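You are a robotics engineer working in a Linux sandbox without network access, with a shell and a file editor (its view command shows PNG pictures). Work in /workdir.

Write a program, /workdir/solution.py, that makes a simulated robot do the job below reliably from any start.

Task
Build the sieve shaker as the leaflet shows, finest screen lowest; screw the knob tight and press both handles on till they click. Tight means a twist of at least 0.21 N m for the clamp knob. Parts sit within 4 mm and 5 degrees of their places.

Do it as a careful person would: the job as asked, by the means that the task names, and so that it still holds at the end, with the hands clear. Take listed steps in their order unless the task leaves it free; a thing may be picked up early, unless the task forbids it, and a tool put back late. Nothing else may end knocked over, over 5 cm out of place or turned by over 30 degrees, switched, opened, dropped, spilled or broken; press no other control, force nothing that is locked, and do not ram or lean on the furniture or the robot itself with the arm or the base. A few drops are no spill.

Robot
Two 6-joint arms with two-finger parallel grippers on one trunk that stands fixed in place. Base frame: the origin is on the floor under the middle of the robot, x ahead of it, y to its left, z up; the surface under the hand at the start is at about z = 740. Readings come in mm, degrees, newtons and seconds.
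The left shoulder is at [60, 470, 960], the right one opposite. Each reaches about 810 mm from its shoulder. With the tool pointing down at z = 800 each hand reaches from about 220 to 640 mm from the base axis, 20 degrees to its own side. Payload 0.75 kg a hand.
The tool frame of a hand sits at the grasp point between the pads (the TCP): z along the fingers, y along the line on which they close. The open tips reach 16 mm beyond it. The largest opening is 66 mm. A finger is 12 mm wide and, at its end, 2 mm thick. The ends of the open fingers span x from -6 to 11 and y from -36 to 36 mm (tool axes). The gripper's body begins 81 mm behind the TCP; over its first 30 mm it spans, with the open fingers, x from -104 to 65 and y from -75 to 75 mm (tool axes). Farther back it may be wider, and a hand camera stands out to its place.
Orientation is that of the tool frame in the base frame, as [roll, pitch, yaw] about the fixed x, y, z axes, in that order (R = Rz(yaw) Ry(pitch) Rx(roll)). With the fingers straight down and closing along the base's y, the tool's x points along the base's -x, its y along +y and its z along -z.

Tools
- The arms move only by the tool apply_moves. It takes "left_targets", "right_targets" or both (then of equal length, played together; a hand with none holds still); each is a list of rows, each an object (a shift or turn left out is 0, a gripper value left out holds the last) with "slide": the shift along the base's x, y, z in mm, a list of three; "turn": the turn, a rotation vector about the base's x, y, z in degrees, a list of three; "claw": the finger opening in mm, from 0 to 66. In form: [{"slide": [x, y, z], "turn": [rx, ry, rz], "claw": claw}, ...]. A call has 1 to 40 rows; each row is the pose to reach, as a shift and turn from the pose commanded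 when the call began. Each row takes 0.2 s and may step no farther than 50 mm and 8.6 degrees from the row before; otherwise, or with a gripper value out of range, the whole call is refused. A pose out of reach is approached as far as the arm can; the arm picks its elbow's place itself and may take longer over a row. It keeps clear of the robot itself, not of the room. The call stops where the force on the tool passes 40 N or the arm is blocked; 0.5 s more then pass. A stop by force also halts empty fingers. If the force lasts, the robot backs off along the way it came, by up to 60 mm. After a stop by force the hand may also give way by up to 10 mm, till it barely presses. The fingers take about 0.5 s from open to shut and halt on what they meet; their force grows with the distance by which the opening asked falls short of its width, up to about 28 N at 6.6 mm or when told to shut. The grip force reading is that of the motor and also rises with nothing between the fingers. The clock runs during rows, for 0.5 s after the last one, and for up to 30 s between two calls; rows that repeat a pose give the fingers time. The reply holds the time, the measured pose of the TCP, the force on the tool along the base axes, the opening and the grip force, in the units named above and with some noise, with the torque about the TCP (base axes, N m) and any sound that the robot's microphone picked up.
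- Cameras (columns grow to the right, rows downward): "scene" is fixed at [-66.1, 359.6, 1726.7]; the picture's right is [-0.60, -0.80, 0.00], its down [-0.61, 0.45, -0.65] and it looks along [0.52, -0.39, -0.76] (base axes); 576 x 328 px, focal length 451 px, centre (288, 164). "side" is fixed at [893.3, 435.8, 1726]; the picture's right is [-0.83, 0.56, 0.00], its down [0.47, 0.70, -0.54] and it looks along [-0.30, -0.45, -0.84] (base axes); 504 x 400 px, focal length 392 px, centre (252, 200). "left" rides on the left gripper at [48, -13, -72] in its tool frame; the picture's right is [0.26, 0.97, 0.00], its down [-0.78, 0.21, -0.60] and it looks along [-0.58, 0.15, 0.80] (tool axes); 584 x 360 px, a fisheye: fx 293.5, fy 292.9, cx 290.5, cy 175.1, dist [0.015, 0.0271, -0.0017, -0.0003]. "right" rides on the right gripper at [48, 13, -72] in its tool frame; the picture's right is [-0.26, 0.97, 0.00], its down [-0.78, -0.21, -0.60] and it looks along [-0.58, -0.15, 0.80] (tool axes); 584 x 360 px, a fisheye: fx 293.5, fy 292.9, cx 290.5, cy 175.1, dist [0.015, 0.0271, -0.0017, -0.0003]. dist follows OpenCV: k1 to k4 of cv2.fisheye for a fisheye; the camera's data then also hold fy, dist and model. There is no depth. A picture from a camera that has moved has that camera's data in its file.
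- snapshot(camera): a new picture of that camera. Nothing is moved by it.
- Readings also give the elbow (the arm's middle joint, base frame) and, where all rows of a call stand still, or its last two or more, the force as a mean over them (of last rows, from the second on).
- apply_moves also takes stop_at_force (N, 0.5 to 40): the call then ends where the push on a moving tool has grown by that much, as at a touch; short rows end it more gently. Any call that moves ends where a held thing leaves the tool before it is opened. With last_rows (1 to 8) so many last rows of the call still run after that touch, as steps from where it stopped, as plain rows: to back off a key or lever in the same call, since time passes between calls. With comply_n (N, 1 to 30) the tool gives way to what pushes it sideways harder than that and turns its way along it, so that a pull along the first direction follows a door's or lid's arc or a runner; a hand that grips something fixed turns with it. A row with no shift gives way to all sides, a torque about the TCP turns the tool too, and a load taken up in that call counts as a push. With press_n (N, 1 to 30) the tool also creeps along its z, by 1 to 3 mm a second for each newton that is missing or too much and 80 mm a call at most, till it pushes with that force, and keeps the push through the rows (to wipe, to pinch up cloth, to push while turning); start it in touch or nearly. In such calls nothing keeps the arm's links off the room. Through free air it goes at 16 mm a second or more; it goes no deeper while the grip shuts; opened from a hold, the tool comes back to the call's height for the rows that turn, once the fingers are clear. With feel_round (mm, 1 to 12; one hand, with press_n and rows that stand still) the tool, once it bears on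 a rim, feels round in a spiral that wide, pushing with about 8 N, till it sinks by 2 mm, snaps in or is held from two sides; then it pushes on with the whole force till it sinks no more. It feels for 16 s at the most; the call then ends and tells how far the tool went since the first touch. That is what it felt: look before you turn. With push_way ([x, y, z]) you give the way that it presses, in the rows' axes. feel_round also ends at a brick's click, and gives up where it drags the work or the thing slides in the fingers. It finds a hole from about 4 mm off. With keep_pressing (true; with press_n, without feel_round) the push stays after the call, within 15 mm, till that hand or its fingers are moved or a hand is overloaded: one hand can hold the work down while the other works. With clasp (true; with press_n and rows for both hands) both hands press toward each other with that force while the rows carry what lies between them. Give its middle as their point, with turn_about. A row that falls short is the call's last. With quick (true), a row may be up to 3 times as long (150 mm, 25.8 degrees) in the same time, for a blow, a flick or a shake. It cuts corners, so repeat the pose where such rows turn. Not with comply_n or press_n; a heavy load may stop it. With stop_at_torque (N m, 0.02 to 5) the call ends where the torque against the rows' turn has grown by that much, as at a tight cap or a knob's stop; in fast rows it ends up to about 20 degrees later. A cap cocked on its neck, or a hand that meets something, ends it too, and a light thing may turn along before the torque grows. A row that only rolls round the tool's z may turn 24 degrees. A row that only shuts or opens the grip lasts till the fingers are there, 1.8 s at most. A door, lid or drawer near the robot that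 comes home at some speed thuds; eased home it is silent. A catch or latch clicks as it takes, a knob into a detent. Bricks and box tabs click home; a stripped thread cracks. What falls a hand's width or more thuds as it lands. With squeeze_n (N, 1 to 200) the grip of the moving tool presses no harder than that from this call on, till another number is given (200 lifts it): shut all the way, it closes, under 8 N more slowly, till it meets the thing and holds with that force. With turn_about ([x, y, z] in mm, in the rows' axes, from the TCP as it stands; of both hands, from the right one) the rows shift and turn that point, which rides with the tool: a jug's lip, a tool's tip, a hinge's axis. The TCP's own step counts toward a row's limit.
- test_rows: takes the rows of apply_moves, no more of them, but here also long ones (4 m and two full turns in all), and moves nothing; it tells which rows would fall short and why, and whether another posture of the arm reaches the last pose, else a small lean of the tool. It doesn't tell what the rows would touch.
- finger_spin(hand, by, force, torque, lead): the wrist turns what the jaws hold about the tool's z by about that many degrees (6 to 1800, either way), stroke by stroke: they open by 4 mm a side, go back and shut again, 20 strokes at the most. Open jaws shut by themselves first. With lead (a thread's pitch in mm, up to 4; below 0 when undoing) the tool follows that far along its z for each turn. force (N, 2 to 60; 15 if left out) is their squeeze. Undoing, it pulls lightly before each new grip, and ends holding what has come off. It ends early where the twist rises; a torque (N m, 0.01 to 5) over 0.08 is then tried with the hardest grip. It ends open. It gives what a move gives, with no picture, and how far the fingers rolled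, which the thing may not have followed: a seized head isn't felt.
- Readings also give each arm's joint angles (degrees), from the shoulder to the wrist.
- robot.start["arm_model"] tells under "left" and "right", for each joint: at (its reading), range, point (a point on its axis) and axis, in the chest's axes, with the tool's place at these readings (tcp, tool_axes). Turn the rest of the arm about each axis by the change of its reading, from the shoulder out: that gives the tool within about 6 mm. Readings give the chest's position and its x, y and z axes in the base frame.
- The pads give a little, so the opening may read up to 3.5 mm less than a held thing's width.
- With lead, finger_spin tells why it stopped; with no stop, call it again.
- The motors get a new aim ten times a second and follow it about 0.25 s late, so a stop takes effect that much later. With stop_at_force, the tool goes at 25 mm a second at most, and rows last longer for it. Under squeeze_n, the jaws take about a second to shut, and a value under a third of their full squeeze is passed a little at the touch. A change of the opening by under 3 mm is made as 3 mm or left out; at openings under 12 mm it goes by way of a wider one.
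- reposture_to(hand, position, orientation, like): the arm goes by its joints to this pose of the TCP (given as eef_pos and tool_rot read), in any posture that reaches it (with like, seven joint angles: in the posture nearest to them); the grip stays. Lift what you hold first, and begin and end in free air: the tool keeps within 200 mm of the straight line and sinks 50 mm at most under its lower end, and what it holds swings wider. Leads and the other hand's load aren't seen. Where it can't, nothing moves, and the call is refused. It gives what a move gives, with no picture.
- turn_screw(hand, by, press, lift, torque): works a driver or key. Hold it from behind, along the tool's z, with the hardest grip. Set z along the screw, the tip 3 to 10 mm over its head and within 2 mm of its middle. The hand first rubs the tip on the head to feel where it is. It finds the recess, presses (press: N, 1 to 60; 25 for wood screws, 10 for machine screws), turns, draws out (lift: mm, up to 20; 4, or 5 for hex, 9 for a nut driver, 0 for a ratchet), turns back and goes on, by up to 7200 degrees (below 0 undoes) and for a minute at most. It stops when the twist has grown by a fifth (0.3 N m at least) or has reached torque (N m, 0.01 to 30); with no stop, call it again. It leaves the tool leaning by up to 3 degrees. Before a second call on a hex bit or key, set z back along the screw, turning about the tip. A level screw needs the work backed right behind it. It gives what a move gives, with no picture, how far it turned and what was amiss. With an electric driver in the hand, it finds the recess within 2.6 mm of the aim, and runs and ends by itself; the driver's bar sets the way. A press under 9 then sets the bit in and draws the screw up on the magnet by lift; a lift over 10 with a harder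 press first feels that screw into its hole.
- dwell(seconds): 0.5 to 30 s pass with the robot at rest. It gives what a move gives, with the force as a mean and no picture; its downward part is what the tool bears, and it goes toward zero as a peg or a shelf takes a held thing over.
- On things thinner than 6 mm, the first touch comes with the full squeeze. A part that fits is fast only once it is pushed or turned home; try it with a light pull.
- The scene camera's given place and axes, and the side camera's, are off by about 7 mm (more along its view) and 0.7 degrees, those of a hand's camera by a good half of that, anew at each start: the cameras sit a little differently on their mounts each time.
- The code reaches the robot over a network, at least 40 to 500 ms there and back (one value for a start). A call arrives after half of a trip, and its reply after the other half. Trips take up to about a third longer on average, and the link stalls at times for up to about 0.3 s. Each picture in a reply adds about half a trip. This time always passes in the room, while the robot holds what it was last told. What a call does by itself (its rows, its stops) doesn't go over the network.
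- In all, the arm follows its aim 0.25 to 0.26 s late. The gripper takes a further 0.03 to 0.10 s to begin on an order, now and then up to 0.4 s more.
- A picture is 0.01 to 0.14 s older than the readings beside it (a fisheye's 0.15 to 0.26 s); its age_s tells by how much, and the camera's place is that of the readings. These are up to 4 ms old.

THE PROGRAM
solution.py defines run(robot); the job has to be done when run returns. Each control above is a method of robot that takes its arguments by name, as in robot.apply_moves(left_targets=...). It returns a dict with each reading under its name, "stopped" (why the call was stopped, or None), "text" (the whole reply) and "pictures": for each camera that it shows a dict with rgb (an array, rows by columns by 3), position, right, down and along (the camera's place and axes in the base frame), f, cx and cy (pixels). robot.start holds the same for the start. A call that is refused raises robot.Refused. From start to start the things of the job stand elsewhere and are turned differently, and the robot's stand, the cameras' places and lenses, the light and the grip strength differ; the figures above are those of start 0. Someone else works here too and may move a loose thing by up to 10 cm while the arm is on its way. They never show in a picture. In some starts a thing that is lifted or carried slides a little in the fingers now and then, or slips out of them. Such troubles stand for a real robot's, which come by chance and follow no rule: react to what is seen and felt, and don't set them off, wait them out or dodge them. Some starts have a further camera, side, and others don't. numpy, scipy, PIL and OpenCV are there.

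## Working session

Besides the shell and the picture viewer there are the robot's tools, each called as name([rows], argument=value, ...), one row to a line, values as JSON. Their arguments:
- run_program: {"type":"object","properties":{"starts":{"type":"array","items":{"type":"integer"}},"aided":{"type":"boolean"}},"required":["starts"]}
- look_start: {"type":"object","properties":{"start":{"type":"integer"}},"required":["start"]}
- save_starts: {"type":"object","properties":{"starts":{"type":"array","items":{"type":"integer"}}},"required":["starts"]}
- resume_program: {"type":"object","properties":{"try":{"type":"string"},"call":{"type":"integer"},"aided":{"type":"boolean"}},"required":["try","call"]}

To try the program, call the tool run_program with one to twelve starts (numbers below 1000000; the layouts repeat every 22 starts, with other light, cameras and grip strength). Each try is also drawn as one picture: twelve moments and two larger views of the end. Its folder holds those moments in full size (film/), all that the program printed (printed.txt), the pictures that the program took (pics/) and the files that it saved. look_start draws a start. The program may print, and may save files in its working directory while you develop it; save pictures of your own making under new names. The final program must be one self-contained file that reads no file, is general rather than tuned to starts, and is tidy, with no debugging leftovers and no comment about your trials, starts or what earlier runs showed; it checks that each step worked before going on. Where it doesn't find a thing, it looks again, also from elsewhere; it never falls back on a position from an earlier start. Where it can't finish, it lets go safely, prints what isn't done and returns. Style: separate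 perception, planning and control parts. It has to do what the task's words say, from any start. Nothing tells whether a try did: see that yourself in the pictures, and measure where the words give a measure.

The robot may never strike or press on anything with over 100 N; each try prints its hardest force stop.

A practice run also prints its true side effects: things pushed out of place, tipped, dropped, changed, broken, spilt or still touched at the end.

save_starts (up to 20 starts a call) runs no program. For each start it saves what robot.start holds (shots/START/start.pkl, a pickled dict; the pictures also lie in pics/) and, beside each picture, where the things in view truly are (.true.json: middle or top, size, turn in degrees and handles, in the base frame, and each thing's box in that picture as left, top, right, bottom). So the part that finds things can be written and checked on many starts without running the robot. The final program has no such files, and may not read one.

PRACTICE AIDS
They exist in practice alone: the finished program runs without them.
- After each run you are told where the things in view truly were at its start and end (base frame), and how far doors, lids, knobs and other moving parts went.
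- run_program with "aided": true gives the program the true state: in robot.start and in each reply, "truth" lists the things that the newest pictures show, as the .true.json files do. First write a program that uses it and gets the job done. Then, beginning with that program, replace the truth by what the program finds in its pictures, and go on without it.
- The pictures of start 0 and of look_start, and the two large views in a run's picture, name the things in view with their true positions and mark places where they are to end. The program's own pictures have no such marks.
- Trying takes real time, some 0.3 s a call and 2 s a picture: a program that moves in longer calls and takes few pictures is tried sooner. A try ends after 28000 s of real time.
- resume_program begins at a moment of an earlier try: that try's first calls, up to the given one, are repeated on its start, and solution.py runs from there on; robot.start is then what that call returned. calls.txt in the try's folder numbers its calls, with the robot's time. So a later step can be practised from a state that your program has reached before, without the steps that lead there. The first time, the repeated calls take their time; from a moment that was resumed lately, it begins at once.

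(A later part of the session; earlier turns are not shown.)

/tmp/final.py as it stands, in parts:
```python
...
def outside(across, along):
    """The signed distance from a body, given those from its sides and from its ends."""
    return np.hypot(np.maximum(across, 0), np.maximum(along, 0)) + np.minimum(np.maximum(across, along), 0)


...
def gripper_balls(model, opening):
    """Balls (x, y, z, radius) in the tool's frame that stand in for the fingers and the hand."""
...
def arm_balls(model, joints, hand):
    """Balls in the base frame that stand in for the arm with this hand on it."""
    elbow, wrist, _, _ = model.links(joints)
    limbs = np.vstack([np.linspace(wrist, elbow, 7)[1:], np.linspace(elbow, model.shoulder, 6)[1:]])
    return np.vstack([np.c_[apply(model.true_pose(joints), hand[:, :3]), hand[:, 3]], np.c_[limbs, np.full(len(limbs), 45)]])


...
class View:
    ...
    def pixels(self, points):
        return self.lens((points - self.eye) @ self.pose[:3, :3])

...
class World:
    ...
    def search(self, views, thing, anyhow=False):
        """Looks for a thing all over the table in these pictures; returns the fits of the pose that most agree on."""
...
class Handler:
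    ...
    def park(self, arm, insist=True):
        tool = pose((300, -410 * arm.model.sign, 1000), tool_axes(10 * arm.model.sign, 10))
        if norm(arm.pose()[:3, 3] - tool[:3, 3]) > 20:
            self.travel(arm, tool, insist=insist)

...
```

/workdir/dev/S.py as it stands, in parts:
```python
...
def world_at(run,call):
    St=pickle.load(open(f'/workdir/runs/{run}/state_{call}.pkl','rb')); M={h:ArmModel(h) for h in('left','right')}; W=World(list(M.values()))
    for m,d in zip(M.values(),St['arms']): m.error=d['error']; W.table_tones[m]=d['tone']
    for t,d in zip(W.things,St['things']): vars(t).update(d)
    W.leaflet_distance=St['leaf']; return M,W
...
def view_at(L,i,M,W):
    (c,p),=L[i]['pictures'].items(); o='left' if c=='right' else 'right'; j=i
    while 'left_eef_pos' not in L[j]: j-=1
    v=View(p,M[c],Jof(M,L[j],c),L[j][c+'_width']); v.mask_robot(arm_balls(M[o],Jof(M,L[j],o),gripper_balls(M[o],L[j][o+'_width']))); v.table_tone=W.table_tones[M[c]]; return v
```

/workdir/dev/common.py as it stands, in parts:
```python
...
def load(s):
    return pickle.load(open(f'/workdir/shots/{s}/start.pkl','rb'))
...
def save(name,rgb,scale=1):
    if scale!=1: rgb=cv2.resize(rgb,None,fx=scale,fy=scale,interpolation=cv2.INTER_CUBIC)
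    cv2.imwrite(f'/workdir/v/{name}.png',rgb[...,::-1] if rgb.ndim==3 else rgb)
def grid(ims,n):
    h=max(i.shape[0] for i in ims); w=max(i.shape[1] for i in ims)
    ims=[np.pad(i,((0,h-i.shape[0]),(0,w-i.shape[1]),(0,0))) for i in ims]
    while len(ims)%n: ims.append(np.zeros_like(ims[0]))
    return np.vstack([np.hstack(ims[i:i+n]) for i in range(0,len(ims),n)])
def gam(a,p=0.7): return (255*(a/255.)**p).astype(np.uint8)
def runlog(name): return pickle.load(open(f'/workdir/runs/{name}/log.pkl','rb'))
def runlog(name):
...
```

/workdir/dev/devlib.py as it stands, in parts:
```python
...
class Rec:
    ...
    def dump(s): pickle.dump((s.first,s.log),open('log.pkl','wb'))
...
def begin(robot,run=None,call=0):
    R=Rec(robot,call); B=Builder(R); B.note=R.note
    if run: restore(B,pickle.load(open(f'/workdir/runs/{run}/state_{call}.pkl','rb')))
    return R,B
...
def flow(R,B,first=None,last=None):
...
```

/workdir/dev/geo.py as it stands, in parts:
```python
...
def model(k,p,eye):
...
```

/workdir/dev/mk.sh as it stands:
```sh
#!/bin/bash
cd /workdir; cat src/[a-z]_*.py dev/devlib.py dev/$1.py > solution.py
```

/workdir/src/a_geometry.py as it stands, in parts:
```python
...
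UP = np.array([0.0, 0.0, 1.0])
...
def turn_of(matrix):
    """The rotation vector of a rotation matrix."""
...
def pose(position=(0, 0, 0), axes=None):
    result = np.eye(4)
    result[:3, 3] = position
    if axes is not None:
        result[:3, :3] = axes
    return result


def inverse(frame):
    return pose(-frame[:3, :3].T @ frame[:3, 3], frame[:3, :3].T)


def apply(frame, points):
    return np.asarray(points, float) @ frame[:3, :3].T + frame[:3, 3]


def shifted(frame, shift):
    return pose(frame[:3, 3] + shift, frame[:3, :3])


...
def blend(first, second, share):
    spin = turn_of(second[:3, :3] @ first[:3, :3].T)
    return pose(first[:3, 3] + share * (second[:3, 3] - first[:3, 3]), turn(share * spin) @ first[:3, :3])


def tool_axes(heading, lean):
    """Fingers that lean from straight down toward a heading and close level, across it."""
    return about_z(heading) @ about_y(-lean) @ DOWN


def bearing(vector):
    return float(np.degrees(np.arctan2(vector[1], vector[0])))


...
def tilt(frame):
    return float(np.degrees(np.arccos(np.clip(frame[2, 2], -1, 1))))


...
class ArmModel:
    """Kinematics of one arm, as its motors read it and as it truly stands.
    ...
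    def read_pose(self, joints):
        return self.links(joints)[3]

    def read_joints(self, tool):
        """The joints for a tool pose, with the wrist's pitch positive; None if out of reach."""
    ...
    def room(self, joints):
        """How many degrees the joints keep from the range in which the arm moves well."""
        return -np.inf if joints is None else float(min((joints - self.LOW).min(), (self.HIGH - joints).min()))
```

View /workdir/v/a.png

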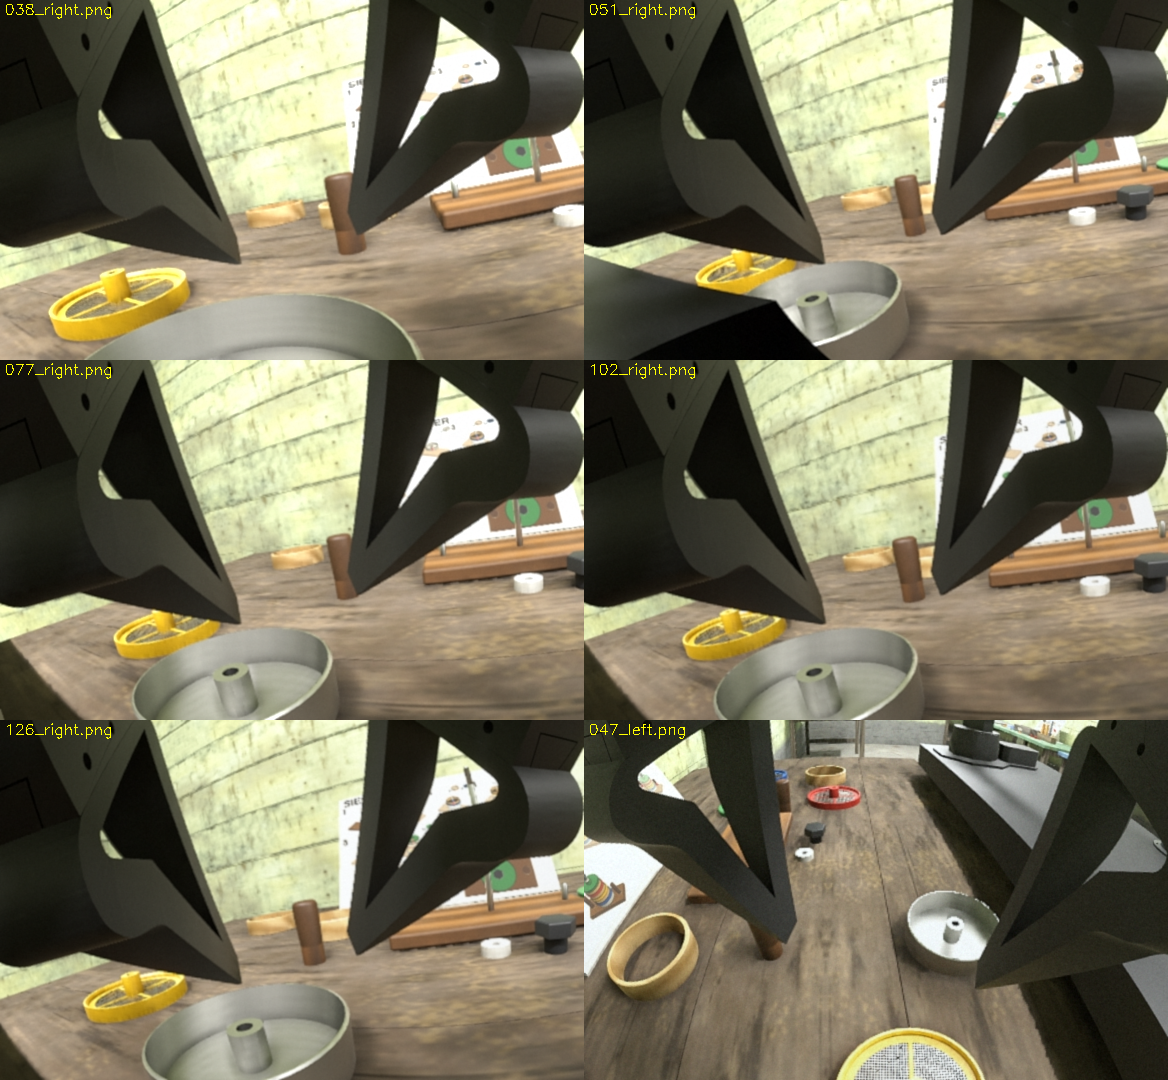

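```bash
cd /workdir; cat > dev/y5.py <<'E'
def run(robot):
    R,B=begin(robot); out=[]
    rng=np.random.default_rng(1)
    for n in range(160):
        arm=B.right if n%4 else B.left; s=arm.model.sign
        for _ in range(500):
            y=-s*rng.uniform(-120,620); x=rng.uniform(250,420); lean=rng.choice([0,20,38,45,53,60,75,90,-20,-42]); 
            head=bearing(np.array([x,y,0])-arm.model.shoulder)+rng.uniform(-50,50)
            down=n%3>0
            z=rng.uniform(755,800)
            tools=[pose((x,y,z+4*k) if down else (x+4*k,y,z),tool_axes(head,lean)) for k in range(37,-1,-1)]
            if all(arm.model.room(arm.model.read_joints(t))>-3 for t in tools[::6]+tools[-1:]): break
        P=arm.read_pose()
        tools=[shifted(tools[0],max(0,930-tools[0][2,3])*UP)]+tools
        rows=[{"slide":(t[:3,3]-P[:3,3]).tolist(),"turn":turn_of(t[:3,:3]@P[:3,:3].T).tolist()} for t in tools]
        try: r=robot.test_rows(**{arm.side+'_targets':rows}); txt=r['text']
        except robot.Refused as e: txt='REF '+str(e)
        out.append((arm.side,tools,txt))
    pickle.dump(out,open('probe.pkl','wb'))
E
dev/mk.sh y5
```

```text
(no output)
```

run_program(starts=[201,5], aided=true)

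```text
start 201: the program ran to its end; ended at 28 s after 160 calls; force stops 0; side effects: none; picture: runs/030_start201/film.png
truly, at the start (base frame, mm): shaker base middle [566.0, -122.0, 837.0], turned -89.0 degrees; catch pan middle [365.0, 88.0, 755.0], turned -102.0 degrees; fine screen middle [629.0, -540.0, 755.0], turned -109.0 degrees; wooden hoop middle [726.0, 278.0, 755.0], turned -97.0 degrees; medium screen middle [362.0, 252.0, 755.0], turned -97.0 degrees; wooden hoop middle [454.0, -507.0, 755.0], turned -96.0 degrees; coarse screen middle [427.0, -354.0, 755.0], turned -86.0 degrees; wooden hoop middle [635.0, 103.0, 755.0], turned -116.0 degrees; shaker cover middle [639.0, -343.0, 754.0], turned -87.0 degrees; thick washer middle [469.0, -105.0, 745.0], turned -89.0 degrees; clamp knob middle [455.0, -159.0, 754.0], turned -69.0 degrees; wooden handle middle [490.0, 87.0, 776.0], turned -65.0 degrees; wooden handle middle [531.0, -295.0, 776.0], turned -105.0 degrees
truly, at the end (base frame, mm): shaker base middle [566.0, -122.0, 837.0], turned -89.0 degrees; catch pan middle [365.0, 88.0, 755.0], turned -102.0 degrees; fine screen middle [629.0, -540.0, 755.0], turned -109.0 degrees; wooden hoop middle [726.0, 278.0, 755.0], turned -97.0 degrees; medium screen middle [362.0, 252.0, 755.0], turned -97.0 degrees; wooden hoop middle [454.0, -507.0, 755.0], turned -96.0 degrees; coarse screen middle [427.0, -354.0, 755.0], turned -86.0 degrees; wooden hoop middle [635.0, 103.0, 755.0], turned -116.0 degrees; shaker cover middle [639.0, -343.0, 754.0], turned -87.0 degrees; thick washer middle [469.0, -105.0, 745.0], turned -89.0 degrees; clamp knob middle [455.0, -159.0, 754.0], turned -69.0 degrees; wooden handle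 middle [490.0, 87.0, 776.0], turned -65.0 degrees; wooden handle middle [531.0, -295.0, 776.0], turned -105.0 degrees

start 5: the program ran to its end; ended at 30 s after 160 calls; force stops 0; side effects: none; picture: runs/030_start5/film.png
truly, at the start (base frame, mm): shaker base middle [585.0, -114.0, 837.0], turned -92.0 degrees; catch pan middle [400.0, 141.0, 755.0], turned -67.0 degrees; fine screen middle [605.0, -514.0, 755.0], turned -117.0 degrees; wooden hoop middle [643.0, 271.0, 755.0], turned -98.0 degrees; medium screen middle [493.0, 332.0, 755.0], turned -92.0 degrees; wooden hoop middle [377.0, -486.0, 755.0], turned -100.0 degrees; coarse screen middle [448.0, -328.0, 755.0], turned -79.0 degrees; wooden hoop middle [633.0, 101.0, 755.0], turned -107.0 degrees; shaker cover middle [635.0, -341.0, 754.0], turned -95.0 degrees; thick washer middle [414.0, -104.0, 745.0], turned -57.0 degrees; clamp knob middle [474.0, -164.0, 754.0], turned -59.0 degrees; wooden handle middle [435.0, -18.0, 776.0], turned -92.0 degrees; wooden handle middle [393.0, -165.0, 776.0], turned -108.0 degrees
truly, at the end (base frame, mm): shaker base middle [585.0, -114.0, 837.0], turned -92.0 degrees; catch pan middle [400.0, 141.0, 755.0], turned -67.0 degrees; fine screen middle [605.0, -514.0, 755.0], turned -117.0 degrees; wooden hoop middle [643.0, 271.0, 755.0], turned -98.0 degrees; medium screen middle [493.0, 332.0, 755.0], turned -92.0 degrees; wooden hoop middle [377.0, -486.0, 755.0], turned -100.0 degrees; coarse screen middle [448.0, -328.0, 755.0], turned -79.0 degrees; wooden hoop middle [633.0, 101.0, 755.0], turned -107.0 degrees; shaker cover middle [635.0, -341.0, 754.0], turned -95.0 degrees; thick washer middle [414.0, -104.0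, 745.0], turned -57.0 degrees; clamp knob middle [474.0, -164.0, 754.0], turned -59.0 degrees; wooden handle middle [435.0, -18.0, 776.0], turned -92.0 degrees; wooden handle middle [393.0, -165.0, 776.0], turned -108.0 degrees
```

```bash
cd /workdir; python3 - <<'E'
import pickle,collections,re
for s in(201,5):
    P=pickle.load(open(f'runs/030_start{s}/probe.pkl','rb'))
    for side,t,txt in P[:10]: print(side,repr(txt[:400]))
    print(collections.Counter(re.sub(r'[\d.]+','#',txt)[:130] for _,_,txt in P).most_common(8))
E
```

```text
left 'every row is in reach'
right 'every row is in reach'
right "right hand would fall short: row 37, 38, 39 (row 37: the arm would meet the robot's body; short by 3.0 mm and 0.0 degrees; another posture of the arm reaches the last pose)"
right 'every row is in reach'
left 'every row is in reach'
right 'every row is in reach'
right 'every row is in reach'
right 'every row is in reach'
left 'every row is in reach'
right 'every row is in reach'
[('every row is in reach', 141), ('right hand would fall short: row #, #, #, #, #, #, #, #, #, #, #, #, #, #, #, #, #, #, #, #, #, #, #, #, #, #, #, #, #, #, #, #, #', 4), ('right hand would fall short: row #, #, #, #, #, #, #, #, #, #, # (row #: the arm would meet the other arm; short by # mm and # deg', 2), ("right hand would fall short: row #, #, # (row #: the arm would meet the robot's body; short by # mm and # degrees; another posture", 1), ("right hand would fall short: row #, #, #, #, # (row #: the arm would meet the robot's body; short by # mm and # degrees; no clear ", 1), ("right hand would fall short: row #, #, #, # (row #: the arm would meet the robot's body; short by # mm and # degrees; no clear pos", 1), ('left hand would fall short: row #, #, #, #, #, #, #, #, #, #, #, #, #, #, #,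 #, #, #, #, #, #, # (row #: the arm would meet the ro', 1), ('right hand would fall short: row #, #, #, #, #, #, #, #, #, #, #, #, #, #, #, #, #, #, #, #, #, # (row #: the arm would meet the o', 1)]
left 'every row is in reach'
right 'every row is in reach'
right "right hand would fall short: row 38, 39 (row 38: the arm would meet the robot's body; short by 6.0 mm and 0.0 degrees; another posture of the arm reaches the last pose)"
right 'every row is in reach'
left 'every row is in reach'
right 'every row is in reach'
right 'every row is in reach'
right 'every row is in reach'
left 'every row is in reach'
right 'every row is in reach'
[('every row is in reach', 147), ('right hand would fall short: row #, #, #, #, #, #, #, #, #, #, #, #, #, #, #, #, #, #, #, #, #, #, #, #, #, #, #, #, #, #, #, #, #', 2), ("right hand would fall short: row #, # (row #: the arm would meet the robot's body; short by # mm and # degrees; another posture of", 1), ("right hand would fall short: row #, #, #, #, # (row #: the arm would meet the robot's body; short by # mm and # degrees; no clear ", 1), ("right hand would fall short: row #, #, #, # (row #: the arm would meet the robot's body; short by # mm and # degrees; no clear pos", 1), ('left hand would fall short: row #, #, #, #, #, #, #, #, #, #, #, #, #, #, #, #, #, #, #, #, #, # (row #: the arm would meet the ro', 1), ("right hand would fall short: row #, #, #, #, #, #, #, #, #, #, #, # (row #: the arm would meet the robot's body; short by # mm and", 1), ("left hand would fall short: row #, #, #, #, #, #, #, #, #, #, #, #, #, #, # (row #: the arm would meet the robot's body; short by ", 1)]
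```

```bash
cd /workdir; cat > dev/y5.py <<'E'
def run(robot):
    R,B=begin(robot); out=[]
    B.park(B.left); B.park(B.right)
    rng=np.random.default_rng(2)
    for n in range(330):
        arm=B.right if n%4 else B.left; s=arm.model.sign
        hand=gripper_balls(arm.model,66)
        for _ in range(5000):
            y=-s*rng.uniform(-120,680); x=rng.uniform(200,420); lean=rng.choice([0,20,38,45,53,53,53,60,75,90,-20,-42]); 
            head=bearing(np.array([x,y,0])-arm.model.shoulder)+rng.uniform(-60,60)
            down=n%3>0
            z=rng.uniform(745,800)
            tools=[pose((x,y,z+3*k) if down else (x+3*k,y,z),tool_axes(head,lean)) for k in range(37,-1,-1)]
            b=apply(tools[-1],hand[:,:3])
            if (outside(b[:,0]-190,b[:,2]-820)-hand[:,3]).min()>-12: continue
            if all(arm.model.room(arm.model.read_joints(t))>-3 for t in tools[::6]+tools[-1:]): break
        P=arm.read_pose()
        tools=[shifted(tools[0],max(0,930-tools[0][2,3])*UP)]+tools
        rows=[{"slide":(t[:3,3]-P[:3,3]).tolist(),"turn":turn_of(t[:3,:3]@P[:3,:3].T).tolist()} for t in tools]
        try: r=robot.test_rows(**{arm.side+'_targets':rows}); txt=r['text']
        except robot.Refused as e: txt='REF '+str(e)
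        out.append((arm.side,tools,txt))
    pickle.dump(out,open('probe.pkl','wb'))
E
dev/mk.sh y5
```

```text
(no output)
```

run_program(starts=[201,5], aided=true)

```text
start 201: the program ran to its end; ended at 66 s after 334 calls; force stops 0; side effects: none; picture: runs/031_start201/film.png
truly, at the start (base frame, mm): shaker base middle [566.0, -122.0, 837.0], turned -89.0 degrees; catch pan middle [365.0, 88.0, 755.0], turned -102.0 degrees; fine screen middle [629.0, -540.0, 755.0], turned -109.0 degrees; wooden hoop middle [726.0, 278.0, 755.0], turned -97.0 degrees; medium screen middle [362.0, 252.0, 755.0], turned -97.0 degrees; wooden hoop middle [454.0, -507.0, 755.0], turned -96.0 degrees; coarse screen middle [427.0, -354.0, 755.0], turned -86.0 degrees; wooden hoop middle [635.0, 103.0, 755.0], turned -116.0 degrees; shaker cover middle [639.0, -343.0, 754.0], turned -87.0 degrees; thick washer middle [469.0, -105.0, 745.0], turned -89.0 degrees; clamp knob middle [455.0, -159.0, 754.0], turned -69.0 degrees; wooden handle middle [490.0, 87.0, 776.0], turned -65.0 degrees; wooden handle middle [531.0, -295.0, 776.0], turned -105.0 degrees
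truly, at the end (base frame, mm): shaker base middle [566.0, -122.0, 837.0], turned -89.0 degrees; catch pan middle [365.0, 88.0, 755.0], turned -102.0 degrees; fine screen middle [629.0, -540.0, 755.0], turned -109.0 degrees; wooden hoop middle [726.0, 278.0, 755.0], turned -97.0 degrees; medium screen middle [362.0, 252.0, 755.0], turned -97.0 degrees; wooden hoop middle [454.0, -507.0, 755.0], turned -96.0 degrees; coarse screen middle [427.0, -354.0, 755.0], turned -86.0 degrees; wooden hoop middle [635.0, 103.0, 755.0], turned -116.0 degrees; shaker cover middle [639.0, -343.0, 754.0], turned -87.0 degrees; thick washer middle [469.0, -105.0, 745.0], turned -89.0 degrees; clamp knob middle [455.0, -159.0, 754.0], turned -69.0 degrees; wooden handle middle [490.0, 87.0, 776.0], turned -65.0 degrees; wooden handle middle [531.0, -295.0, 776.0], turned -105.0 degrees

start 5: the program ran to its end; ended at 71 s after 334 calls; force stops 0; side effects: none; picture: runs/031_start5/film.png
truly, at the start (base frame, mm): shaker base middle [585.0, -114.0, 837.0], turned -92.0 degrees; catch pan middle [400.0, 141.0, 755.0], turned -67.0 degrees; fine screen middle [605.0, -514.0, 755.0], turned -117.0 degrees; wooden hoop middle [643.0, 271.0, 755.0], turned -98.0 degrees; medium screen middle [493.0, 332.0, 755.0], turned -92.0 degrees; wooden hoop middle [377.0, -486.0, 755.0], turned -100.0 degrees; coarse screen middle [448.0, -328.0, 755.0], turned -79.0 degrees; wooden hoop middle [633.0, 101.0, 755.0], turned -107.0 degrees; shaker cover middle [635.0, -341.0, 754.0], turned -95.0 degrees; thick washer middle [414.0, -104.0, 745.0], turned -57.0 degrees; clamp knob middle [474.0, -164.0, 754.0], turned -59.0 degrees; wooden handle middle [435.0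, -18.0, 776.0], turned -92.0 degrees; wooden handle middle [393.0, -165.0, 776.0], turned -108.0 degrees
truly, at the end (base frame, mm): shaker base middle [585.0, -114.0, 837.0], turned -92.0 degrees; catch pan middle [400.0, 141.0, 755.0], turned -67.0 degrees; fine screen middle [605.0, -514.0, 755.0], turned -117.0 degrees; wooden hoop middle [643.0, 271.0, 755.0], turned -98.0 degrees; medium screen middle [493.0, 332.0, 755.0], turned -92.0 degrees; wooden hoop middle [377.0, -486.0, 755.0], turned -100.0 degrees; coarse screen middle [448.0, -328.0, 755.0], turned -79.0 degrees; wooden hoop middle [633.0, 101.0, 755.0], turned -107.0 degrees; shaker cover middle [635.0, -341.0, 754.0], turned -95.0 degrees; thick washer middle [414.0, -104.0, 745.0], turned -57.0 degrees; clamp knob middle [474.0, -164.0, 754.0], turned -59.0 degrees; wooden handle middle [435.0, -18.0, 776.0], turned -92.0 degrees; wooden handle middle [393.0, -165.0, 776.0], turned -108.0 degrees
```

```bash
cd /workdir/dev; cat > t30.py <<'E'
from S import *
import re
def data(s):
    D=[]
    for side,tools,txt in pickle.load(open(f'/workdir/runs/031_start{s}/probe.pkl','rb')):
        m=re.search(r"\(row (\d+): ([^;]*); short by ([\d.]+)",txt)
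        if not m: D.append((side,tools,None,'ok')); continue
        D.append((side,tools,int(m[1])-1,m[2]))
    return D
if __name__=='__main__':
  for s in(201,5):
    D=data(s); print(collections.Counter(d[3] for d in D))
  A,Bq=data(201),data(5)
  print([ (a[2],b[2]) for a,b in zip(A,Bq)][:80])
E
python3 t30.py
```

```text
Counter({"the arm would meet the robot's body": 278, 'ok': 26, 'joint 6 at its end (1 is at the shoulder)': 26})
Counter({"the arm would meet the robot's body": 278, 'ok': 26, 'joint 6 at its end (1 is at the shoulder)': 26})
[(14, 14), (35, 30), (12, 12), (None, None), (1, 1), (0, 0), (None, None), (None, None), (28, 29), (34, 34), (17, 16), (18, 17), (31, 32), (12, 12), (0, 0), (27, 26), (1, 1), (18, 18), (20, 20), (23, 19), (35, 35), (None, None), (10, 10), (25, 24), (33, 33), (4, 4), (0, 0), (None, None), (21, 21), (30, 30), (30, 30), (29, 28), (1, 1), (29, 29), (1, 1), (9, 9), (28, 28), (32, 30), (21, 19), (29, 28), (24, 25), (26, 26), (None, None), (27, 25), (32, 33), (33, 32), (15, 15), (None, None), (1, 1), (28, 26), (8, 8), (1, 1), (17, 17), (24, 23), (38, 38), (6, 6), (9, 9), (30, 29), (21, 20), (28, 28), (38, None), (15, 14), (24, 23), (29, 29), (22, 23), (12, 12), (33, 33), (1, 1), (24, 24), (1, 1), (30, 30), (10, 8), (9, 9), (22, 21), (11, 10), (1, 1), (23, 23), (None, None), (31, 30), (17, 15)]
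```

```bash
cd /workdir/dev; cat > t31.py <<'E'
from t30 import *
from scipy.optimize import least_squares
M={h:ArmModel(h) for h in('left','right')}
Sx=[]
for s in (201,5):
  for side,tools,k,why in data(s):
    if 'body' in why and k>2:
        t=blend(tools[k-1],tools[k],.5); m=M[side]; j=m.read_joints(t)
        if j is None: continue
        Sx.append((side,t,arm_balls(m,j,gripper_balls(m,66)),tools[3][2,3]-tools[4][2,3]>1))
print(len(Sx))
Bs=np.array([s[2] for s in Sx])[:,:-5]
def gap(p,Bs): 
    return outside(outside(Bs[...,0]-p[0],abs(Bs[...,1])-p[2]),Bs[...,2]-p[1])-Bs[...,3]-p[3]
r=least_squares(lambda p:np.r_[gap(p,Bs).min(1),.01*(p[3]-10)],[180,810,600,10],loss='soft_l1',f_scale=3); print(r.x); g=gap(r.x,Bs); res=g.min(1); print(np.percentile(res,[0,5,25,50,75,95,100]))
for i in np.argsort(res)[::5]:
    side,t,b,down=Sx[i]; k=g[i].argmin(); print(side,'down' if down else 'back',t[:3,3].round(),'lean %.0f'%(180-tilt(t)),'res %.1f'%res[i],'ball',k,b[k].round(), apply(inverse(t),b[k,:3]).round())
E
python3 t31.py
```

```text
514
[188.03 840.01 616.19 -13.05]
[-21.41  -8.49  -2.87   0.51   2.28   4.91  33.19]
right back [386.  -1. 793.] lean 90 res -21.4 ball 172 [ 199. -108.  838.   45.] [ -46.  -14. -214.]
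right back [360. -81. 747.] lean 60 res -16.3 ball 171 [ 193. -125.  847.   38.] [   0.   -0. -200.]
right down [332. -76. 759.] lean 60 res -13.7 ball 170 [ 196. -134.  844.   36.] [   0.   -0. -170.]
left down [373.  -3. 759.] lean 75 res -12.2 ball 172 [199. 114. 857.  45.] [ -40.   13. -227.]
right back [281.  -5. 787.] lean 53 res -9.2 ball 157 [184.  29. 834.  18.] [ 15.  55. -98.]
right down [291.  51. 798.] lean 60 res -8.5 ball 157 [184.  66. 834.  18.] [ 15.  55. -98.]
right down [341.  50. 805.] lean 75 res -8.2 ball 171 [176. -51. 857.  38.] [   0.   -0. -200.]
left back [278. 160. 790.] lean 53 res -7.1 ball 168 [184. 146. 797.  16.] [ 51. -13. -80.]
right back [280.  98. 792.] lean 53 res -6.2 ball 156 [187. 111. 839.  18.] [ 15.  37. -98.]
right down [251. -82. 816.] lean 45 res -6.0 ball 168 [ 178. -140.  837.   16.] [ 51.  13. -80.]
right down [287. -68. 778.] lean 53 res -5.6 ball 169 [180. -85. 859.  38.] [   0.   -0. -135.]
right down [277. -18. 858.] lean 75 res -5.1 ball 168 [186. -20. 830.  16.] [ 51.  13. -80.]
right down [ 257. -301.  778.] lean 20 res -4.9 ball 168 [ 186. -272.  836.   16.] [ 51.  13. -80.]
right down [262. -77. 831.] lean 53 res -4.7 ball 168 [167. -93. 838.  16.] [ 51.  13. -80.]
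right down [268. -43. 803.] lean 38 res -4.5 ball 168 [186. -83. 835.  16.] [ 51.  13. -80.]
right back [230.  14. 760.] lean 20 res -4.4 ball 50 [171.  -4. 819.   0.] [-26.  61. -53.]
right down [257.  77. 831.] lean 53 res -4.2 ball 168 [176.  26. 839.  16.] [ 51.  13. -80.]
right down [ 281. -187.  832.] lean 53 res -3.9 ball 168 [ 186. -183.  839.   16.] [ 51.  13. -80.]
right down [243.  66. 832.] lean 53 res -3.8 ball 168 [160.  19. 839.  16.] [ 51.  13. -80.]
right back [298.  -6. 749.] lean 53 res -3.8 ball 170 [ 204. -103.  851.   36.] [   0.    0. -170.]
right back [276. -22. 797.] lean 53 res -3.7 ball 168 [187. -56. 804.  16.] [ 51.  13. -80.]
right down [260.  39. 819.] lean 45 res -3.6 ball 168 [166.  36. 839.  16.] [ 51.  13. -80.]
left down [276. 161. 805.] lean 38 res -3.5 ball 168 [187. 143. 837.  16.] [ 51. -13. -80.]
left down [268. -77. 832.] lean 53 res -3.2 ball 168 [173. -73. 840.  16.] [ 51. -13. -80.]
right down [ 271. -114.  808.] lean 38 res -3.1 ball 168 [ 180. -112.  840.   16.] [ 51.  13. -80.]
right down [251. -82. 819.] lean 45 res -3.0 ball 168 [ 178. -140.  840.   16.] [ 51.  13. -80.]
right down [ 293. -156.  795.] lean 60 res -2.8 ball 169 [ 176. -158.  862.   38.] [   0.   -0. -135.]
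right down [222. -75. 833.] lean 53 res -2.7 ball 168 [ 133. -110.  840.   16.] [ 51.  13. -80.]
right down [249.  45. 833.] lean 53 res -2.5 ball 168 [154.  32. 840.  16.] [ 51.  13. -80.]
right down [ 258. -151.  833.] lean 53 res -2.4 ball 168 [ 163. -143.  841.   16.] [ 51.  13. -80.]
left back [214. 106. 770.] lean 53 res -2.2 ball 120 [173. 155. 815.   0.] [-22. -60. -44.]
right down [212. -79. 845.] lean 60 res -2.2 ball 168 [ 126. -121.  841.   16.] [ 51.  13. -80.]
right down [257. 113. 833.] lean 53 res -2.1 ball 168 [172.  70. 841.  16.] [ 51.  13. -80.]
right back [ 307. -159.  778.] lean 53 res -2.0 ball 169 [ 201. -173.  859.   38.] [   0.   -0. -135.]
right down [271.  -4. 845.] lean 60 res -2.0 ball 168 [176. -16. 841.  16.] [ 51.  13. -80.]
left back [262. 320. 766.] lean 20 res -1.8 ball 168 [189. 296. 823.  16.] [ 51. -13. -80.]
right down [351.  64. 816.] lean 75 res -1.7 ball 170 [196.  11. 860.  36.] [   0.   -0. -170.]
right down [285. -87. 832.] lean 75 res -1.7 ball 154 [187. -94. 843.  18.] [ 15.  -0. -98.]
right back [ 277. -234.  777.] lean 38 res -1.6 ball 168 [ 189. -254.  809.   16.] [ 51.  13. -80.]
right back [ 244. -135.  781.] lean 20 res -1.3 ball 51 [ 173. -106.  826.    0.] [-28.  61. -58.]
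left back [226.  99. 773.] lean 0 res -0.9 ball 104 [171.  59. 827.   0.] [ 29. -61. -53.]
right down [ 242. -103.  846.] lean 60 res -0.8 ball 168 [ 147. -112.  842.   16.] [ 51.  13. -80.]
left down [298. -65. 779.] lean 53 res -0.7 ball 169 [202. -16. 860.  38.] [  -0.   -0. -135.]
left down [227. 142. 835.] lean 53 res -0.6 ball 168 [131. 145. 842.  16.] [ 51. -13. -80.]
right down [ 213. -226.  837.] lean 0 res -0.4 ball 19 [ 175. -218.  827.    0.] [10. 37. 10.]
right back [283. -87. 790.] lean 42 res -0.2 ball 166 [187.  36. 819.  12.] [ -96.   10. -126.]
right down [ 214. -621.  809.] lean 20 res -0.0 ball 80 [ 173. -604.  826.    0.] [ 17. -37. -24.]
right back [280. -89. 791.] lean 42 res 0.2 ball 166 [187.  36. 820.  12.] [ -96.   10. -126.]
right back [ 225. -133.  793.] lean 20 res 0.3 ball 45 [ 176. -157.  826.    0.] [-17.  54. -29.]
right back [276. -96. 757.] lean 42 res 0.4 ball 150 [193. -51. 819.  18.] [-15.  55. -98.]
right down [215.   1. 837.] lean 53 res 0.4 ball 21 [176. -16. 827.   0.] [12. 42.  0.]
right down [ 217. -102.  832.] lean 0 res 0.5 ball 20 [176. -98. 826.   0.] [11. 39.  5.]
right down [ 212. -384.  843.] lean 0 res 0.6 ball 18 [ 176. -387.  828.    0.] [ 9. 35. 15.]
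right down [217. -92. 814.] lean 38 res 0.7 ball 41 [ 176. -112.  828.    0.] [-10.  46.  -9.]
right down [ 229. -104.  825.] lean 53 res 0.7 ball 27 [ 175. -137.  828.    0.] [ 18.  54. -29.]
right back [253.  80. 755.] lean 20 res 0.8 ball 157 [193.  39. 842.  18.] [ 15.  55. -98.]
right down [202.  32. 843.] lean 45 res 0.9 ball 19 [174.  56. 828.   0.] [10. 37. 10.]
left down [241.  54. 895.] lean 90 res 1.0 ball 168 [160.  52. 844.  16.] [ 51. -13. -80.]
right down [ 229. -187.  818.] lean 38 res 1.1 ball 26 [ 177. -214.  826.    0.] [ 17.  52. -24.]
right down [226. -12. 814.] lean 20 res 1.2 ball 25 [177. -33. 827.   0.] [ 16.  50. -19.]
right back [250.  48. 749.] lean 20 res 1.2 ball 157 [194.   1. 836.  18.] [ 15.  55. -98.]
right down [209.   9. 835.] lean 45 res 1.3 ball 22 [173.  38. 829.   0.] [13. 44. -4.]
right back [ 216. -263.  799.] lean 20 res 1.3 ball 26 [ 177. -228.  827.    0.] [ 17.  52. -24.]
left back [243.   2. 747.] lean 60 res 1.4 ball 144 [194.  84. 809.  18.] [-15. -55. -98.]
right down [208. -44. 846.] lean 20 res 1.5 ball 18 [175. -58. 829.   0.] [ 9. 35. 15.]
right down [221.  -4. 833.] lean 45 res 1.6 ball 22 [177. -14. 827.   0.] [13. 44. -4.]
right down [240. -86. 801.] lean 20 res 1.7 ball 46 [177. -88. 827.   0.] [-19.  56. -34.]
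right down [ 207. -178.  844.] lean 20 res 1.7 ball 36 [ 173. -188.  829.    0.] [-1. 35. 15.]
left back [238.  51. 793.] lean 60 res 1.8 ball 151 [195. 149. 829.  18.] [ 15. -55. -98.]
right down [214. -74. 837.] lean 42 res 1.9 ball 37 [177. -65. 828.   0.] [-3. 37. 10.]
right down [ 224. -159.  816.] lean 0 res 1.9 ball 41 [ 177. -156.  826.    0.] [-10.  46.  -9.]
left down [226.  68. 804.] lean 53 res 1.9 ball 102 [177. 128. 814.   0.] [ 21. -60. -44.]
left down [233.  74. 786.] lean 42 res 2.0 ball 101 [177.  55. 828.   0.] [ 20. -58. -39.]
right back [ 232. -607.  796.] lean 0 res 2.1 ball 99 [ 178. -590.  826.    0.] [ 18. -54. -29.]
right back [247.  73. 783.] lean 53 res 2.1 ball 157 [195. -16. 830.  18.] [ 15.  55. -98.]
right down [232. -36. 825.] lean 45 res 2.2 ball 25 [178. -25. 827.   0.] [ 16.  50. -19.]
right down [ 225. -289.  820.] lean 20 res 2.2 ball 41 [ 178. -290.  826.    0.] [-10.  46.  -9.]
right down [ 234. -601.  800.] lean 0 res 2.3 ball 99 [ 178. -598.  829.    0.] [ 18. -54. -29.]
right down [202.  32. 846.] lean 45 res 2.3 ball 18 [178.  58. 829.   0.] [ 9. 35. 15.]
right down [ 327. -160.  830.] lean 75 res 2.3 ball 169 [ 199. -136.  865.   38.] [  -0.    0. -135.]
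right down [ 203. -159.  845.] lean 0 res 2.4 ball 0 [ 176. -180.  830.    0.] [ 9. 33. 15.]
right down [223. -43. 834.] lean 53 res 2.4 ball 23 [178. -60. 828.   0.] [14. 46. -9.]
right down [232. -11. 826.] lean 45 res 2.5 ball 25 [178.   2. 828.   0.] [ 16.  50. -19.]
right back [ 234. -457.  796.] lean 0 res 2.6 ball 28 [ 176. -443.  830.    0.] [ 19.  56. -34.]
right down [213.  52. 839.] lean 38 res 2.6 ball 36 [178.  39. 828.   0.] [-1. 35. 15.]
left down [202.  92. 842.] lean 45 res 2.6 ball 74 [177.  69. 830.   0.] [ 11. -34.   5.]
right down [205. -91. 845.] lean 38 res 2.8 ball 18 [178. -67. 827.   0.] [ 9. 35. 15.]
right down [ 223. -144.  828.] lean 42 res 2.9 ball 42 [ 177. -122.  830.    0.] [-12.  48. -14.]
right down [329. -48. 830.] lean 75 res 3.0 ball 169 [201. -73. 865.  38.] [   0.   -0. -135.]
right down [ 222. -123.  831.] lean 20 res 3.1 ball 22 [ 177. -120.  831.    0.] [13. 44. -4.]
right down [328. 110. 822.] lean 75 res 3.1 ball 170 [186.  27. 866.  36.] [   0.    0. -170.]
right down [211.  77. 846.] lean 60 res 3.2 ball 0 [177.  81. 831.   0.] [ 9. 33. 15.]
right down [ 204. -613.  836.] lean 42 res 3.3 ball 72 [ 168. -602.  831.    0.] [  9. -33.  15.]
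right down [ 209. -552.  842.] lean 20 res 3.6 ball 72 [ 178. -570.  831.    0.] [  9. -33.  15.]
right back [ 245. -215.  771.] lean 38 res 3.9 ball 157 [ 197. -291.  839.   18.] [ 15.  55. -98.]
right down [ 200. -350.  843.] lean 20 res 3.9 ball 0 [ 173. -327.  831.    0.] [ 9. 33. 15.]
left down [206.  -5. 847.] lean 60 res 4.0 ball 72 [173. -13. 832.   0.] [  9. -33.  15.]
right down [ 205. -334.  778.] lean 20 res 4.7 ball 18 [ 180. -305.  767.    0.] [ 9. 35. 15.]
right back [236. -71. 755.] lean 53 res 5.3 ball 150 [ 198. -150.  826.   18.] [-15.  55. -98.]
right back [319. 109. 766.] lean 53 res 5.4 ball 170 [193.  57. 868.  36.] [  -0.    0. -170.]
right down [327.  74. 785.] lean 60 res 5.9 ball 169 [216.  37. 852.  38.] [   0.    0. -135.]
right back [ 256. -572.  762.] lean 20 res 7.8 ball 151 [ 197. -528.  849.   18.] [ 15. -55. -98.]
right down [ 200. -542.  867.] lean 42 res 27.7 ball 108 [ 164. -536.  855.    0.] [ -1. -35.  15.]
```

```bash
cd /workdir; cat > dev/y6.py <<'E'
def run(robot):
    R,B=begin(robot); flow(R,B,last='pan')
E
dev/mk.sh y6
```

```text
(no output)
```

resume_program(try="028_start201", call=140, aided=true)

```text
start 201: the program ran to its end; ended at 501 s after 73 calls; force stops 0; side effects: none; picture: runs/032_start201/film.png
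truly, at the start (base frame, mm): shaker base middle [566.0, -122.0, 837.0], turned -89.0 degrees; catch pan middle [365.0, 88.0, 755.0], turned -102.0 degrees; fine screen middle [629.0, -540.0, 755.0], turned -109.0 degrees; wooden hoop middle [726.0, 278.0, 755.0], turned -97.0 degrees; medium screen middle [362.0, 252.0, 755.0], turned -97.0 degrees; wooden hoop middle [454.0, -507.0, 755.0], turned -96.0 degrees; coarse screen middle [427.0, -354.0, 755.0], turned -86.0 degrees; wooden hoop middle [635.0, 103.0, 755.0], turned -116.0 degrees; shaker cover middle [639.0, -343.0, 754.0], turned -87.0 degrees; thick washer middle [469.0, -105.0, 745.0], turned -89.0 degrees; clamp knob middle [455.0, -159.0, 754.0], turned -69.0 degrees; wooden handle middle [490.0, 87.0, 776.0], turned -65.0 degrees; wooden handle middle [531.0, -295.0, 776.0], turned -105.0 degrees
truly, at the end (base frame, mm): shaker base middle [566.0, -122.0, 837.0], turned -89.0 degrees; catch pan middle [566.0, -122.0, 775.0], turned -112.0 degrees; fine screen middle [629.0, -540.0, 755.0], turned -109.0 degrees; wooden hoop middle [726.0, 278.0, 755.0], turned -97.0 degrees; medium screen middle [362.0, 252.0, 755.0], turned -97.0 degrees; wooden hoop middle [454.0, -507.0, 755.0], turned -96.0 degrees; coarse screen middle [427.0, -354.0, 755.0], turned -86.0 degrees; wooden hoop middle [635.0, 103.0, 755.0], turned -116.0 degrees; shaker cover middle [639.0, -343.0, 754.0], turned -87.0 degrees; thick washer middle [469.0, -105.0, 745.0], turned -89.0 degrees; clamp knob middle [455.0, -159.0, 754.0], turned -69.0 degrees; wooden handle middle [490.0, 87.0, 776.0], turned -65.0 degrees; wooden handle middle [531.0, -295.0, 776.0], turned -105.0 degrees
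DONE
```

```bash
cd /workdir; d=$(ls -d runs/032*); echo $d; cut -c1-330 $d/notes.txt | head -50
```

```text
runs/032_start201
28 survey missing=[]
28 == state finding the parts t=369
29 # right hand out of reach, approached as far as the arm can: row 16 (row 16: the arm would meet the robot's body; short by 12.0 mm and 1.0 degrees)
30 approach pan right (53, 0) d=(4.3 2.34 -0.44)
32 # right hand out of reach, approached as far as the arm can: row 1 (row 1: the arm would meet the robot's body; short by 24.0 mm and 3.0 degrees)
46 found pan at=(345.8 7.1 740.0) tilt=0.00
46 TROUBLE the fingers missed the pan
48 sight shift=(-0.44 0.50 0.48 -0.07 0.04 0.10) base=(0.65 0.96 0.63)
51 approach pan right (53, 0) d=(2.07 -0.96 0.86)
56 load d=(-0.09 -2.52 -0.30 -0.19 0.09 -0.00) e=(0.65 0.60) w=18.10
58 watch shift=(-1.75 -0.46 0.06 -0.24) base=(0.56 0.92) part=(0.54 0.45) mis=(-1.39 -1.36 0.28)
61 thread miss=(0.20 0.50 -0.73)
67 seat miss=(0.85 0.46 4.8) tilt=0.39
71 check pan off=(0.44 -0.00 -0.24) tilt=0.22 e=(0.66 0.74)
71 == state pan t=492
```

```bash
cd /workdir/dev; cat > t32.py <<'E'
from S import *
run='032_start201'; L=runlog(run); M,W=world_at(run,28); out=[]
for i,r in enumerate(L):
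    if i and r.get('pictures') and i in (5,13,25,27,17,41):
        v=view_at(L,i,M,W); im=gam(np.clip(v.rgb,0,255)).copy()
        for x,col in((250,(255,0,0)),(270,(0,255,0)),(290,(0,200,255))):
            for u in v.pixels(np.array([(x,y,740) for y in range(-700,700,8)],float)): cv2.circle(im,tuple(np.round(u).astype(int).tolist()),0,col,-1)
        for u in v.pixels(np.array([(170,y,820) for y in range(-620,620,8)],float)): cv2.circle(im,tuple(np.round(u).astype(int).tolist()),0,(255,255,0),-1)
        out.append(np.ascontiguousarray(im[::-1,::-1]))
print([i for i,r in enumerate(L) if r.get('pictures')])
save('a',grid(out,2))
E
python3 t32.py
```

```text
[3, 5, 7, 9, 11, 13, 17, 19, 21, 23, 25, 27, 30, 42, 44, 46, 48, 51, 56, 58, 71]
```

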